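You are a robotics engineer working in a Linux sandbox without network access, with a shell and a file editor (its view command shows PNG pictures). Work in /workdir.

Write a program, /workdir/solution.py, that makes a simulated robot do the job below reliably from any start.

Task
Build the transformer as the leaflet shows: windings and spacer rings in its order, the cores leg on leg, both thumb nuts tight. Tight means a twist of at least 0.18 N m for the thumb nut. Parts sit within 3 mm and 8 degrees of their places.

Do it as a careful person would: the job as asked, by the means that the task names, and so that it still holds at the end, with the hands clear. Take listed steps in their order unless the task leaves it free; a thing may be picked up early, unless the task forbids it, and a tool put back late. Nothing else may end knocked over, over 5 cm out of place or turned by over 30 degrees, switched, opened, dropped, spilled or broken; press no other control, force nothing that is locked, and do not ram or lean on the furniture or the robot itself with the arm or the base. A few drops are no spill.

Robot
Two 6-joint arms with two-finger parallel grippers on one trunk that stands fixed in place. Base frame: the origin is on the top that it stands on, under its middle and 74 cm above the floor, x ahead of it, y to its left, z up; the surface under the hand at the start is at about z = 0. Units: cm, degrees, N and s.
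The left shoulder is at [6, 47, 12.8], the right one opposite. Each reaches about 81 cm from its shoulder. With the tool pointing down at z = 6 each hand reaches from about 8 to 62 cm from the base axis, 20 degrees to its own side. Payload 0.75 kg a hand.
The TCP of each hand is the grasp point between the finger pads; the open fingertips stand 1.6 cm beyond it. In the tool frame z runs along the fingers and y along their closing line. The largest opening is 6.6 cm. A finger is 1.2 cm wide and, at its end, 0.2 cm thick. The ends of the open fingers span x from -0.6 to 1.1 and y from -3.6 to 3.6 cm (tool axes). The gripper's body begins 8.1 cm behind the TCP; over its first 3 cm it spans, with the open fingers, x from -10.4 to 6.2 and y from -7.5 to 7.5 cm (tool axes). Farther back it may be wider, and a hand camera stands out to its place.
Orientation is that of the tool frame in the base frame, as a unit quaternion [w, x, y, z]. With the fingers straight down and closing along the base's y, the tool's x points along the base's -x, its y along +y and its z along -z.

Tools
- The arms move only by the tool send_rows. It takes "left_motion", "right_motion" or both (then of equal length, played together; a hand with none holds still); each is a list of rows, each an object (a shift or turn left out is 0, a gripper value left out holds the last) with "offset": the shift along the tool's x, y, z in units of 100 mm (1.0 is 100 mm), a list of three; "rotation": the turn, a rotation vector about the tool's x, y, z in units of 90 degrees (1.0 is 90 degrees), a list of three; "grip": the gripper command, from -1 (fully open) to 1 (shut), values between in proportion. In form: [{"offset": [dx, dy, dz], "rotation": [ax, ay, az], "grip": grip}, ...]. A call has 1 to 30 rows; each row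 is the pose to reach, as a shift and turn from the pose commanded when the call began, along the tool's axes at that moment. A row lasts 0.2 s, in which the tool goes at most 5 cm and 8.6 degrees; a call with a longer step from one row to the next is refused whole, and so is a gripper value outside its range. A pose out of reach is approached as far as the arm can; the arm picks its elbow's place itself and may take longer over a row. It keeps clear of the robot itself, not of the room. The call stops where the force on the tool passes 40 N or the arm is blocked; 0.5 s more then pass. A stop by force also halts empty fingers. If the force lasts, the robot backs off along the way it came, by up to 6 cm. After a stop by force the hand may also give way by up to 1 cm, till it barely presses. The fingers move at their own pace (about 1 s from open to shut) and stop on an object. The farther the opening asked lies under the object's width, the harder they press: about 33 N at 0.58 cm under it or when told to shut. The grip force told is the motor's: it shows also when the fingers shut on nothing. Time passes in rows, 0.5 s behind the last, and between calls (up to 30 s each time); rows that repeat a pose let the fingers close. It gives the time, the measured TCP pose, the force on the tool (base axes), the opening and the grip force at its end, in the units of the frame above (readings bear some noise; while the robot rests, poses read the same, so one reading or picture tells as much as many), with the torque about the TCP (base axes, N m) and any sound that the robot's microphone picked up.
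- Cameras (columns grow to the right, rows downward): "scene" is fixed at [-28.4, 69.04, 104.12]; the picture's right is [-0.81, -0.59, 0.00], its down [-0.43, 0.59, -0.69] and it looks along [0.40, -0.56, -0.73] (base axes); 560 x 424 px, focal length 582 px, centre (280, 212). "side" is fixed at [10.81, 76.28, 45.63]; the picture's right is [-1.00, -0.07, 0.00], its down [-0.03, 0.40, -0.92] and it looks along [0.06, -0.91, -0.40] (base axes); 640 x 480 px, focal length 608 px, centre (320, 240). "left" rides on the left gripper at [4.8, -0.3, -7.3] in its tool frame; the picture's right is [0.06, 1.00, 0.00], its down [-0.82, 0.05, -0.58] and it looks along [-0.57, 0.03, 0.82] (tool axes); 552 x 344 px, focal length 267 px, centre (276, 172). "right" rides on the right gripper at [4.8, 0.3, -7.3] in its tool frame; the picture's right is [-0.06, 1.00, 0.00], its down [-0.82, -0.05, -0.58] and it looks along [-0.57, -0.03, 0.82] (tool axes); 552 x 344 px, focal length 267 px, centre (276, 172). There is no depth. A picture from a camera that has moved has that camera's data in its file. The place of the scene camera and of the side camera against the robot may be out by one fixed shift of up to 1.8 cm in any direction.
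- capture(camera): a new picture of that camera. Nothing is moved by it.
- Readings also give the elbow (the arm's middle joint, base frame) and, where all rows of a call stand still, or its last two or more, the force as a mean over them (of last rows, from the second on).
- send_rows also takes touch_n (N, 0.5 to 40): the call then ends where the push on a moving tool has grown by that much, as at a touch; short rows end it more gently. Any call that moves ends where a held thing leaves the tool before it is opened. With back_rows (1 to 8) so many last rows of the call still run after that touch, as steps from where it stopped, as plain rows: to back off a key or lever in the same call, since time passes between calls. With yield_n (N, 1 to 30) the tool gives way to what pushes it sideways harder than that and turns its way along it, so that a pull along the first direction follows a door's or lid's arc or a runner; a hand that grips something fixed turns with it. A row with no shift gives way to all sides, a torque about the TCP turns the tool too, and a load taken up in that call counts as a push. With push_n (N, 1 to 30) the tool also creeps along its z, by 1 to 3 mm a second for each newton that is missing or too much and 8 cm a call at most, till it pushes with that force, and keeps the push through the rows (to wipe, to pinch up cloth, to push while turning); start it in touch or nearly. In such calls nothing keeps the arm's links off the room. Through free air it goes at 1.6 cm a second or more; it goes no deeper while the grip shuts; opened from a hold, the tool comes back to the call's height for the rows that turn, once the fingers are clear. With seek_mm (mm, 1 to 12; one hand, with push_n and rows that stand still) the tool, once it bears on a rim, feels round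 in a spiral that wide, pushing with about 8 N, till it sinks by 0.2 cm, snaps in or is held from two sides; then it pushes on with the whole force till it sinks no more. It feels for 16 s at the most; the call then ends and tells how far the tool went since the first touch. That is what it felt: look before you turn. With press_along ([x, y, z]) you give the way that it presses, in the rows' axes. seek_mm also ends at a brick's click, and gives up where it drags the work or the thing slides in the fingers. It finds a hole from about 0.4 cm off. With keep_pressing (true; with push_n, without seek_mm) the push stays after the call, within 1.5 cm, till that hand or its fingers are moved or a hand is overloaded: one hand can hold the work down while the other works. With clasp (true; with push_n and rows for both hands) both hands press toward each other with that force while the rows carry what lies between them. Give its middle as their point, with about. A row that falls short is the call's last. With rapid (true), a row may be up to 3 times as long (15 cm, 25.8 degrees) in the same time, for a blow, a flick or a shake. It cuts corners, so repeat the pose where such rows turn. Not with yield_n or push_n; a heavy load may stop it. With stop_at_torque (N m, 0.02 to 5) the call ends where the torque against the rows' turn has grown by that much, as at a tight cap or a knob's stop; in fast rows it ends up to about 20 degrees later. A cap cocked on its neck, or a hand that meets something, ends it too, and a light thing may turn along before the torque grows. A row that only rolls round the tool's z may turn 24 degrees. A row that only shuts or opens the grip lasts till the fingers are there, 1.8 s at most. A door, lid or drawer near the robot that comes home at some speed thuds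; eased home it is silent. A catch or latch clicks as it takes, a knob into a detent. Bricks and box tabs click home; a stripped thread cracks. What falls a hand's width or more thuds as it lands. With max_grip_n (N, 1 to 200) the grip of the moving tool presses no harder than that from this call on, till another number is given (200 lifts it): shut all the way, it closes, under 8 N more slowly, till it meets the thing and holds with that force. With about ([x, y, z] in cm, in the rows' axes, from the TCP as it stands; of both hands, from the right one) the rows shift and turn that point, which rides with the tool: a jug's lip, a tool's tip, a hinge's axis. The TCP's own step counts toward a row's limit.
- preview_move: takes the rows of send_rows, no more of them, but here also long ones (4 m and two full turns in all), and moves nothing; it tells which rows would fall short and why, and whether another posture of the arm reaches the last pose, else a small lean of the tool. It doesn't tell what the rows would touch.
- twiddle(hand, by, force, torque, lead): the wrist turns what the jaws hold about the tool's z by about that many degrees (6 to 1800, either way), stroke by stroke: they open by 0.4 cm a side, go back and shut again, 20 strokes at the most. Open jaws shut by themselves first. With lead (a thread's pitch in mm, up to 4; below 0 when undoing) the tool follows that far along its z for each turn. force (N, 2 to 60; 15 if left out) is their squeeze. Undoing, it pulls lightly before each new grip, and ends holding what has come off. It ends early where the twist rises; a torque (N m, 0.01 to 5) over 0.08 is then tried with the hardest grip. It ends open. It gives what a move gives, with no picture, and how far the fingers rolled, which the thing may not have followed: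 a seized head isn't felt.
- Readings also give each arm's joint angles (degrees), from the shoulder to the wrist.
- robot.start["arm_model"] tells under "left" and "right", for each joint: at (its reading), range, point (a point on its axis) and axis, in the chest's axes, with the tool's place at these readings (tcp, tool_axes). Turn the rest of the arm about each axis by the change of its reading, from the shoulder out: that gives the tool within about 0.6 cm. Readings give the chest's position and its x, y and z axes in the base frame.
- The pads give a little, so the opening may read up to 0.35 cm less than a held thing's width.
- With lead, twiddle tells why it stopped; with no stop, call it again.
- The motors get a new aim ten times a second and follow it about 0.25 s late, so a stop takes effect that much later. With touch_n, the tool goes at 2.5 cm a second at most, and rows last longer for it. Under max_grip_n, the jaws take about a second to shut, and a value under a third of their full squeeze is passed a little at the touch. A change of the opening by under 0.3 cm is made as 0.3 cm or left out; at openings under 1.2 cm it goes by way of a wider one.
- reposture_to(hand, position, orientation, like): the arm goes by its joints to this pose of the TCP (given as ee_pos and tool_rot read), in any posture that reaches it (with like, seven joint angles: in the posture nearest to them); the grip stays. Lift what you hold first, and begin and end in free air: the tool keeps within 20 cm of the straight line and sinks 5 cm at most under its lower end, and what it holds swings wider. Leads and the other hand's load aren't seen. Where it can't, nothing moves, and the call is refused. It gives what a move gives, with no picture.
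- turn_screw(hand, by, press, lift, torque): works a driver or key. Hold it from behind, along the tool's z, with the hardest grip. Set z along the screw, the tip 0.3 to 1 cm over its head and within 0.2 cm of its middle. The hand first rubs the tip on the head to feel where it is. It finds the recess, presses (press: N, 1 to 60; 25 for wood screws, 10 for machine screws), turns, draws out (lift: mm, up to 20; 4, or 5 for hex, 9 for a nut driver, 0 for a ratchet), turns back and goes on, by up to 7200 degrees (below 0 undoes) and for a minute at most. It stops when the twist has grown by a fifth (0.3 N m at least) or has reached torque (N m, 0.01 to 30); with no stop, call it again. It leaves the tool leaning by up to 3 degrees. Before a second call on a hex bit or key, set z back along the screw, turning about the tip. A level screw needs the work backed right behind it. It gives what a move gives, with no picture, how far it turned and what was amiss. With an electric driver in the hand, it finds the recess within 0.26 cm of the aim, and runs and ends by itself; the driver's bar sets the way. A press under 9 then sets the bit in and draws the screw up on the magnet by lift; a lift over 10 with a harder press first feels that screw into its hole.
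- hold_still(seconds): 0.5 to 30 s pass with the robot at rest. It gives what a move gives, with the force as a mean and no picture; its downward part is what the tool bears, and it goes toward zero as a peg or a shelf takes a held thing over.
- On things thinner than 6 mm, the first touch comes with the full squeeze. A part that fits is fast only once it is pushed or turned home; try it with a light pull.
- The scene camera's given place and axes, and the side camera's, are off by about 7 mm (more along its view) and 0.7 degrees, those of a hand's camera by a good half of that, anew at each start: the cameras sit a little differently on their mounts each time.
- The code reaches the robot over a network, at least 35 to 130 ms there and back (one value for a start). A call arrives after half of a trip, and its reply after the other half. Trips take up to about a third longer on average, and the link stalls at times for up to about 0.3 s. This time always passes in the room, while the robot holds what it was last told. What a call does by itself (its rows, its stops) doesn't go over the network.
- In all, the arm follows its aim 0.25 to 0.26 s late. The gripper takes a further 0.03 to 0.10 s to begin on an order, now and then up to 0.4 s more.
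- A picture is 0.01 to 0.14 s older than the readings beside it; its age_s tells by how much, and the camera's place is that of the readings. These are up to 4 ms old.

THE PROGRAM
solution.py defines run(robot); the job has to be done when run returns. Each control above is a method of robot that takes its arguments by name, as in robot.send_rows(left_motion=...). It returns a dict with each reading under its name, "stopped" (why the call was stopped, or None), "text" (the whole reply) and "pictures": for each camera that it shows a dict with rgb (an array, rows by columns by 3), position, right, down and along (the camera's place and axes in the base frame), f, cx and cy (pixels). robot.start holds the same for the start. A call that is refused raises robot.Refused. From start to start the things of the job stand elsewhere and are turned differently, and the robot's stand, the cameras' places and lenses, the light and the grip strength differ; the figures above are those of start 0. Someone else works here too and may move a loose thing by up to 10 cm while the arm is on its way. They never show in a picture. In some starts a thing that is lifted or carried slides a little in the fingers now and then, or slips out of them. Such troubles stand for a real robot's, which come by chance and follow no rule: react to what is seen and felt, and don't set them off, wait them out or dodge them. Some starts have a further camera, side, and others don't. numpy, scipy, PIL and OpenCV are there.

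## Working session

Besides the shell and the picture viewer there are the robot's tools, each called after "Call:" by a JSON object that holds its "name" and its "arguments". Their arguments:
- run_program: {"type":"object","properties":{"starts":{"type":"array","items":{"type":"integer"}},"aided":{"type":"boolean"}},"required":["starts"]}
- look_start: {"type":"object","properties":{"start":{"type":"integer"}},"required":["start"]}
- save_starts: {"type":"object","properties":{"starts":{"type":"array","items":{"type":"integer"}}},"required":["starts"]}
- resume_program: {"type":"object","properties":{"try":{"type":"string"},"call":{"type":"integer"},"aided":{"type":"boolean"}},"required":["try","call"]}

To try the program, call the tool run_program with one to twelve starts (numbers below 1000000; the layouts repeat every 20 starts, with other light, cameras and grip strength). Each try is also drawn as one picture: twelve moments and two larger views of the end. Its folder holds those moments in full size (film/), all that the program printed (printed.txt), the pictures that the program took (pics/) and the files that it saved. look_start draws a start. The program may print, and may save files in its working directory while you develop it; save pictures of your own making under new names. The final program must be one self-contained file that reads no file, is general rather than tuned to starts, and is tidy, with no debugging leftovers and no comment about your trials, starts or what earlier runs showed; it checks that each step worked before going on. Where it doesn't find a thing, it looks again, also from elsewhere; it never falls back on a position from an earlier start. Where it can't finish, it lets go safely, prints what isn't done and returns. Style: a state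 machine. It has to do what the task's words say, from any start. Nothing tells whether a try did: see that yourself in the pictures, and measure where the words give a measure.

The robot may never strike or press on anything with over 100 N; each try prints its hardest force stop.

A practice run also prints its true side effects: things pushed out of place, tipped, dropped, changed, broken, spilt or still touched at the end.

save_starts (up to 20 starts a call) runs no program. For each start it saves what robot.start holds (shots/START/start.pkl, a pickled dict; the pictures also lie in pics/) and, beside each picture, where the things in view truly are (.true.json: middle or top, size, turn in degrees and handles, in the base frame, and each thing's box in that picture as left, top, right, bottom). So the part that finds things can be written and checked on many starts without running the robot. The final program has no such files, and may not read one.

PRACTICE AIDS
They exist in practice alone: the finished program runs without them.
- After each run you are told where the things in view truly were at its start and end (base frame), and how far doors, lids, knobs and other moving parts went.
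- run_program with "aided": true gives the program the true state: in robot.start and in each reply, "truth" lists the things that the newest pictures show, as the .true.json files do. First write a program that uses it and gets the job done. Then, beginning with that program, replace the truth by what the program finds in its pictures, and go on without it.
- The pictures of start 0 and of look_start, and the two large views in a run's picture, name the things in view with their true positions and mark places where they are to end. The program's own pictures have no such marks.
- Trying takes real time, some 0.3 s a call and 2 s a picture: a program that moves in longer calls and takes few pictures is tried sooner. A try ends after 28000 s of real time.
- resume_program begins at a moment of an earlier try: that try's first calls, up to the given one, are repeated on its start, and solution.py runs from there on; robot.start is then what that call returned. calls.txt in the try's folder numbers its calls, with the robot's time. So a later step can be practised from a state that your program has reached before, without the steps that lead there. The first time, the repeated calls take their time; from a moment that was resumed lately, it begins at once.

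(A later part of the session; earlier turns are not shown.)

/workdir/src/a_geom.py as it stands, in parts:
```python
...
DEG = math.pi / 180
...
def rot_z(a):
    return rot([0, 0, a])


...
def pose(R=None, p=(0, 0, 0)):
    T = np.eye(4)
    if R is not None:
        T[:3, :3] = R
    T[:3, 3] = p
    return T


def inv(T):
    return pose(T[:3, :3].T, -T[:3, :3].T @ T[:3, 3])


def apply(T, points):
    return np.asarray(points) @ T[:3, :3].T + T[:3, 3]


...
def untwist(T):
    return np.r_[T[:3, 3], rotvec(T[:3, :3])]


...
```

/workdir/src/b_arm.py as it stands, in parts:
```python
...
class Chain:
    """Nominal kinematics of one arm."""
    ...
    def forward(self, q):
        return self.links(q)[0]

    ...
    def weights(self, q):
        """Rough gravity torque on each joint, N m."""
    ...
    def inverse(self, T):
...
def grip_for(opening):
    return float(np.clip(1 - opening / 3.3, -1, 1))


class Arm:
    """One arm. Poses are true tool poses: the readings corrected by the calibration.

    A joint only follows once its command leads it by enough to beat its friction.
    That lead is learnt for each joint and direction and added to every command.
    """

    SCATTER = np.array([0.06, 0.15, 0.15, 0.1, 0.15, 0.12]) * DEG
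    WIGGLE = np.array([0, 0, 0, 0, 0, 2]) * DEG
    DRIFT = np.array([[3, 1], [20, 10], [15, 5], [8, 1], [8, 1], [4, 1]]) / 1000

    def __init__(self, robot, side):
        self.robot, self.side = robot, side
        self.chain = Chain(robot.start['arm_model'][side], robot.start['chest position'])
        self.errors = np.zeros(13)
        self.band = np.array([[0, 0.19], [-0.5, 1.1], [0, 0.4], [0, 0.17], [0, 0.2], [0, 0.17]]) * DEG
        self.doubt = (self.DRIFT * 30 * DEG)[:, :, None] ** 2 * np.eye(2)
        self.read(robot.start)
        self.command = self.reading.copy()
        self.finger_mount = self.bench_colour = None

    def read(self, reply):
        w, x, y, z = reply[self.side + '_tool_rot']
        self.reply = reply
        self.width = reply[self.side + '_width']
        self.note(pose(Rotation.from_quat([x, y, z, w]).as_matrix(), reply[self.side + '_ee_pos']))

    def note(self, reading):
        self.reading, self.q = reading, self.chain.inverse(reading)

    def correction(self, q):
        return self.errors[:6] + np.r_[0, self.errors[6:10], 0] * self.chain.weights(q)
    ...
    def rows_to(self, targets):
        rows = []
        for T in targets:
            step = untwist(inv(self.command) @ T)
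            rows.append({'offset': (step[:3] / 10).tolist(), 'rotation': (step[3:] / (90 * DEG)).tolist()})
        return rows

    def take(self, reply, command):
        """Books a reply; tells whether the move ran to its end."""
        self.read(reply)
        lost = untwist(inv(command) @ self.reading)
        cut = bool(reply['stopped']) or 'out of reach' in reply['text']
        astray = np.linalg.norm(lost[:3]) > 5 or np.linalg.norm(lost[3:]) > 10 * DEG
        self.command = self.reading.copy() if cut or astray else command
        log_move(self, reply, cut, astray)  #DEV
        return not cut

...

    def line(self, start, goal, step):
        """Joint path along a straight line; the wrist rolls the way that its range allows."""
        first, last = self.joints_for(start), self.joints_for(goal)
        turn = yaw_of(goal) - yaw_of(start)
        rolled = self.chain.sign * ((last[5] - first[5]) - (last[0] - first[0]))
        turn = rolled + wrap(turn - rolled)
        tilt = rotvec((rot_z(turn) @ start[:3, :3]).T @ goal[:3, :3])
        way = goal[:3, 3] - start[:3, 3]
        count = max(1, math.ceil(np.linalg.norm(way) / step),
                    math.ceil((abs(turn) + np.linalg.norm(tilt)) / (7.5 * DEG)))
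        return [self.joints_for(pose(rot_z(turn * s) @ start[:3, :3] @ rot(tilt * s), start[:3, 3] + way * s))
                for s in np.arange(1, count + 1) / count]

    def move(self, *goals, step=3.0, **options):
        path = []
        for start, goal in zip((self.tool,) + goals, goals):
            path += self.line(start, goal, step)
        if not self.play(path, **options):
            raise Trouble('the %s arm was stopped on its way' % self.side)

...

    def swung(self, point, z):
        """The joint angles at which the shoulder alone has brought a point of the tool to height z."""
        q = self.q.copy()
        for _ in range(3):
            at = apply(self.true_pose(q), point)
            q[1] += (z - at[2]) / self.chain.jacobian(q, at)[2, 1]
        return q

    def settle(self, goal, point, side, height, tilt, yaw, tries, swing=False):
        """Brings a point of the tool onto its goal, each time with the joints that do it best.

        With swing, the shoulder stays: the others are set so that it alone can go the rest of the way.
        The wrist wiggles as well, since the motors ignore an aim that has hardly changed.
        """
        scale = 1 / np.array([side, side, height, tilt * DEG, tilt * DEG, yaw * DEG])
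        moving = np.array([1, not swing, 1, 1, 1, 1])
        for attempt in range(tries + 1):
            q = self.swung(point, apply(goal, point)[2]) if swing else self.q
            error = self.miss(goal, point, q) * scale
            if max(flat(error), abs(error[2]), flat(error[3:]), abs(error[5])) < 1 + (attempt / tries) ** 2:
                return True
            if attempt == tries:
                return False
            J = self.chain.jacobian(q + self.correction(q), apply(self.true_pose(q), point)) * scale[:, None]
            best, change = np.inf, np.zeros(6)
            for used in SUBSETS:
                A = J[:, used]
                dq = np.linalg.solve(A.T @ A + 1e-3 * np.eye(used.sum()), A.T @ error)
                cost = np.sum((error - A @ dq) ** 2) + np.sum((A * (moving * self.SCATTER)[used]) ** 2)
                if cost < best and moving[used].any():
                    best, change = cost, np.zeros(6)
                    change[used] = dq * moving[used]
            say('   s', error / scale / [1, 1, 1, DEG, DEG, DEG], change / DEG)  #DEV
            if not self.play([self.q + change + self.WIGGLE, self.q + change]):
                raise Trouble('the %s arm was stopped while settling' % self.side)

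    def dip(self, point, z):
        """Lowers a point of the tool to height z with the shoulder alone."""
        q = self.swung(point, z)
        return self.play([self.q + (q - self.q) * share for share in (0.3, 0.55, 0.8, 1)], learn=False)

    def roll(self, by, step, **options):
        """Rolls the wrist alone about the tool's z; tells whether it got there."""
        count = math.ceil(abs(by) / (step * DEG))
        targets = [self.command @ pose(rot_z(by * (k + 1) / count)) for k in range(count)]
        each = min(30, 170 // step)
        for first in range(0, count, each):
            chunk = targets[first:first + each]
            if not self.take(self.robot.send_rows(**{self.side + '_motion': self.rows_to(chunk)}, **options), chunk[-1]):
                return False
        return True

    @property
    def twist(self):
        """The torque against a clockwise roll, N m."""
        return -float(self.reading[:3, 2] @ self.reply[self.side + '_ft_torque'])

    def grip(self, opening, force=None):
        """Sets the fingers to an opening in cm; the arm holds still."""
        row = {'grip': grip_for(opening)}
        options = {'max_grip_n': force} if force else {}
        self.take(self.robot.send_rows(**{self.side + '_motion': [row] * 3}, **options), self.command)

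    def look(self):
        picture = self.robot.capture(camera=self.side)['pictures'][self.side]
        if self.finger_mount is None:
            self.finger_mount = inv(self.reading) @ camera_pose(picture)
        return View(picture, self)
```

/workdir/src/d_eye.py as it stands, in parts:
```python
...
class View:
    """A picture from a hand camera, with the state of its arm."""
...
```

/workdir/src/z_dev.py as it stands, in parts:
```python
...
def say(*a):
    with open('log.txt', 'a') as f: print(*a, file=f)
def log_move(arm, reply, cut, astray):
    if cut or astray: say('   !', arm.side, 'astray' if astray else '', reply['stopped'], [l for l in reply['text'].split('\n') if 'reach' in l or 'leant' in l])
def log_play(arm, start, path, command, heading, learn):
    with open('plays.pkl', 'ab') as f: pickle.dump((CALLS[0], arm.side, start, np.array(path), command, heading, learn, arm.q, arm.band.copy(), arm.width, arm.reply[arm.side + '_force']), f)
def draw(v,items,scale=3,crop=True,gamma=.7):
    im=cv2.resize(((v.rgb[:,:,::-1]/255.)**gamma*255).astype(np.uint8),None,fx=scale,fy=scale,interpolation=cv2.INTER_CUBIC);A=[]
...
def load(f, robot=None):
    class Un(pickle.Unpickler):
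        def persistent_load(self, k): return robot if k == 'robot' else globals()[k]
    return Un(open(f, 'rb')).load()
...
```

```bash
cd /workdir
python3 - <<'E'
s=open('src/b_arm.py').read()
a=s.index('class Arm:'); b=s.index('    def read(self')
s=s[:a]+'''class Arm:
    """One arm. Poses are true tool poses: the readings corrected by the calibration.

    A joint only follows once its command leads it by enough to beat its friction.
    That lead has a middle and a half width, which grow with the joint's load. What
    they differ from their usual values is learnt from every move.
    """

    LEAD = np.array([[0, 0.14], [0.6, 0.44], [0, 0.38], [0, 0.12], [0, 0.17], [0, 0.16]]) * DEG
    LEAD_PER_LOAD = np.array([[0, 0], [-0.16, 0.075], [0, 0], [0, 0], [-0.5, 0], [0, 0]]) * DEG
    LEAD_DOUBT = np.array([[0.2, 0.04], [0.33, 0.15], [0.3, 0.1], [0.3, 0.04], [0.2, 0.05], [0.3, 0.04]]) * DEG
    SCATTER = np.array([0.06, 0.15, 0.18, 0.1, 0.17, 0.13]) * DEG
    WIGGLE = np.array([0, 0, 0, 0, 0, 2]) * DEG

    def __init__(self, robot, side):
        self.robot, self.side = robot, side
        self.chain = Chain(robot.start['arm_model'][side], robot.start['chest position'])
        self.errors = np.zeros(13)
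        self.learnt, self.doubt = np.zeros((6, 2)), self.LEAD_DOUBT[:, :, None] ** 2 * np.eye(2)
        self.read(robot.start)
        self.command, self.idle = self.reading.copy(), self.q.copy()
        self.finger_mount = self.bench_colour = None

'''+s[b:]
s=s.replace('''        self.width = reply[self.side + '_width']
        self.note(pose(Rotation.from_quat([x, y, z, w]).as_matrix(), reply[self.side + '_ee_pos']))

    def note(self, reading):
        self.reading, self.q = reading, self.chain.inverse(reading)
''','''        self.reading = pose(Rotation.from_quat([x, y, z, w]).as_matrix(), reply[self.side + '_ee_pos'])
        self.q = self.chain.inverse(self.reading)
        self.width = reply[self.side + '_width']
        self.push = reply[self.side + '_force'][2]
        self.twist = -float(self.reading[:3, 2] @ reply[self.side + '_ft_torque'])
''').replace("        self.reply = reply\n","        self.reply = reply  #DEV\n")
a=s.index('    def take(self'); b=s.index('    def line(self')
s=s[:a]+'''    def drive(self, targets, grip=None, **options):
        """Sends poses as rows; tells whether they ran to their end."""
        rows = self.rows_to(targets)
        if grip is not None:
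            rows[0]['grip'] = grip
        reply = self.robot.send_rows(**{self.side + '_motion': rows}, **options)
        self.read(reply)
        lost = untwist(inv(targets[-1]) @ self.reading)
        cut = bool(reply['stopped']) or 'out of reach' in reply['text']
        astray = np.linalg.norm(lost[:3]) > 5 or np.linalg.norm(lost[3:]) > 10 * DEG
        self.command = targets[-1]
        if cut or astray:
            self.command, self.idle = self.reading.copy(), self.q.copy()
        log_move(self, reply, cut, astray)  #DEV
        return not (cut or astray)

    def send(self, commands, **options):
        """Plays joint commands, split where a step would be too long for a row."""
        targets, last = [], self.command
        for q in commands:
            T = self.chain.forward(q)
            step = untwist(inv(last) @ T)
            parts = max(1, math.ceil(np.linalg.norm(step[:3]) / 4.8), math.ceil(np.linalg.norm(step[3:]) / (8.3 * DEG)))
            targets += [last @ twist(step * k / parts) for k in range(1, parts + 1)]
            last = T
        return all(self.drive(targets[first:first + 30], **options) for first in range(0, len(targets), 30))

    def leads(self, q):
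        return self.LEAD + self.LEAD_PER_LOAD * self.chain.weights(q)[:, None] + self.learnt

    def play(self, path, learn=True, **options):
        """Follows a path of joint angles: moving joints with the lead of their direction, the others idle."""
        before, commands, heading = self.q, [], np.zeros(6)
        reach = np.abs(np.array(path) - self.q).max(0)
        kept = math.exp(-reach[:5].max() / (60 * DEG))
        self.learnt[:, 0] *= kept
        self.doubt *= np.outer((kept, 1), (kept, 1))
        self.doubt[:, 0, 0] += (1 - kept ** 2) * self.LEAD_DOUBT[:, 0] ** 2
        start = self.q  #DEV
        for q in path:
            heading = np.where((reach > 0.03 * DEG) & (np.abs(q - before) > 1e-5), np.sign(q - before), heading)
            middle, half = self.leads(q).T
            commands.append(np.where(heading == 0, self.idle, q + middle + heading * half))
            before = q
        if not self.send(commands + commands[-1:], **options):
            return False
        log_play(self, start, path, commands[-1], heading, learn)  #DEV
        self.idle = commands[-1] - 0.8 * heading * half
        for j in np.flatnonzero(heading) if learn else ():
            H = np.array([1, heading[j]])
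            spread = H @ self.doubt[j] @ H + self.SCATTER[j] ** 2
            surprise = np.clip(path[-1][j] - self.q[j], -2.5 * spread ** 0.5, 2.5 * spread ** 0.5)
            gain = self.doubt[j] @ H / spread
            self.learnt[j] += gain * surprise
            self.doubt[j] += np.diag((self.SCATTER[j] * np.array([0.25, 0.05])) ** 2) - np.outer(gain, H @ self.doubt[j])
        self.learnt[:, 1] = np.clip(self.learnt[:, 1], -2 * self.LEAD_DOUBT[:, 1], 2 * self.LEAD_DOUBT[:, 1])
        return True

'''+s[b:]
s=s.replace('''    def swung(self, point, z):
        """The joint angles at which the shoulder alone has brought a point of the tool to height z."""
        q = self.q.copy()
''','''    def swung(self, q, point, z):
        """The joint angles q, with the shoulder alone swung till a point of the tool is at height z."""
        q = q.copy()
''').replace("q = self.swung(point, apply(goal, point)[2]) if swing","q = self.swung(self.q, point, apply(goal, point)[2]) if swing")
a=s.index('    def dip(self'); b=s.index('    def look(self')
s=s[:a]+'''    def dip(self, point, z):
        """Lowers a point of the tool to height z with the shoulder alone, unless it meets something first."""
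        free, way = self.push, self.swung(self.q, point, z) - self.q
        moving = self.play([self.q + way * share for share in (0.3, 0.55, 0.8, 1)], learn=False)
        for _ in range(3):
            if not moving or apply(self.tool, point)[2] < z + 0.06 or self.push > free + 4.5:
                return
            say('   dip more', apply(self.tool, point)[2] - z, self.push)  #DEV
            way = self.swung(self.q, point, max(z, apply(self.tool, point)[2] - 0.2)) - self.q
            moving = self.send([self.chain.inverse(self.command) + way] * 2)
            self.idle += way * moving

    def roll(self, by, step, **options):
        """Rolls the wrist alone about the tool's z, in rows of step degrees; tells whether it got there."""
        count, each = math.ceil(abs(by) / (step * DEG)), min(30, 170 // step)
        targets = [self.command @ pose(rot_z(by * (k + 1) / count)) for k in range(count)]
        done = all(self.drive(targets[first:first + each], **options) for first in range(0, count, each))
        self.idle[5] = self.chain.inverse(self.command)[5]
        return done

    def grip(self, opening, force=None):
        """Sets the fingers to an opening in cm; the arm holds still."""
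        self.drive([self.command] * 3, grip_for(opening), **({'max_grip_n': force} if force else {}))

'''+s[b:]
s=s.replace("        return View(picture, self)","        return View(picture, self)")
open('src/b_arm.py','w').write(s)

s=open('src/z_dev.py').read()
s=s.replace("arm.band.copy()","arm.leads(arm.q)")
s=s.replace("def log_move(arm, reply, cut, astray):\n","""def log_move(arm, reply, cut, astray):
    odd = [l for l in reply['text'].split('\\n') if not l.startswith(('left_', 'right_', 'clock', 'chest', 'stopped'))]
    if odd: say('   ?', odd)
""")
open('src/z_dev.py','w').write(s)
E
grep -n "grip_for\|\.rows_to" src/*.py | head -20; sed -n '/def rows_to/,/return rows/p' src/b_arm.py; python3 - <<'E'
import pickle
S=pickle.load(open('/workdir/shots/1/start.pkl','rb'));print([k for k in S]);print(S['text'][:300] if 'text' in S else '')
E
```

```text
src/b_arm.py:71:def grip_for(opening):
src/b_arm.py:139:        rows = self.rows_to(targets)
src/b_arm.py:277:        self.drive([self.command] * 3, grip_for(opening), **({'max_grip_n': force} if force else {}))
src/i_job.py:163:        arm.move(backed(goal, 4), backed(goal, 0.5), step=1.0, grip=grip_for(opening_for(thing.shape)))
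    def rows_to(self, targets):
        rows = []
        for T in targets:
            step = untwist(inv(self.command) @ T)
            rows.append({'offset': (step[:3] / 10).tolist(), 'rotation': (step[3:] / (90 * DEG)).tolist()})
        return rows
['stopped', 'text', 'clock', 'left_ee_pos', 'left_tool_rot', 'left_force', 'left_ft_torque', 'left_width', 'left_finger_force', 'left_joint angles', 'left_elbow', 'right_ee_pos', 'right_tool_rot', 'right_force', 'right_ft_torque', 'right_width', 'right_finger_force', 'right_joint angles', 'right_elbow', 'chest position', 'chest axes', 'pictures', 'arm_model']
clock: 0.0
left_ee_pos: [34.74, 7.24, 23.66]
left_tool_rot: [-0.004, 0.0, 1.0, 0.007]
left_force: [-1.2, 0.6, 0.3]
left_ft_torque: [0.03, 0.02, 0.01]
left_width: 6.59
left_finger_force: 0.0
left_joint angles: [54.2, 31.0, 0.0, 43.2, 0.0, 106.8, 54.1]
left_elbow: [18.0, 30.39, 35.51]
right_ee_pos: [3
```

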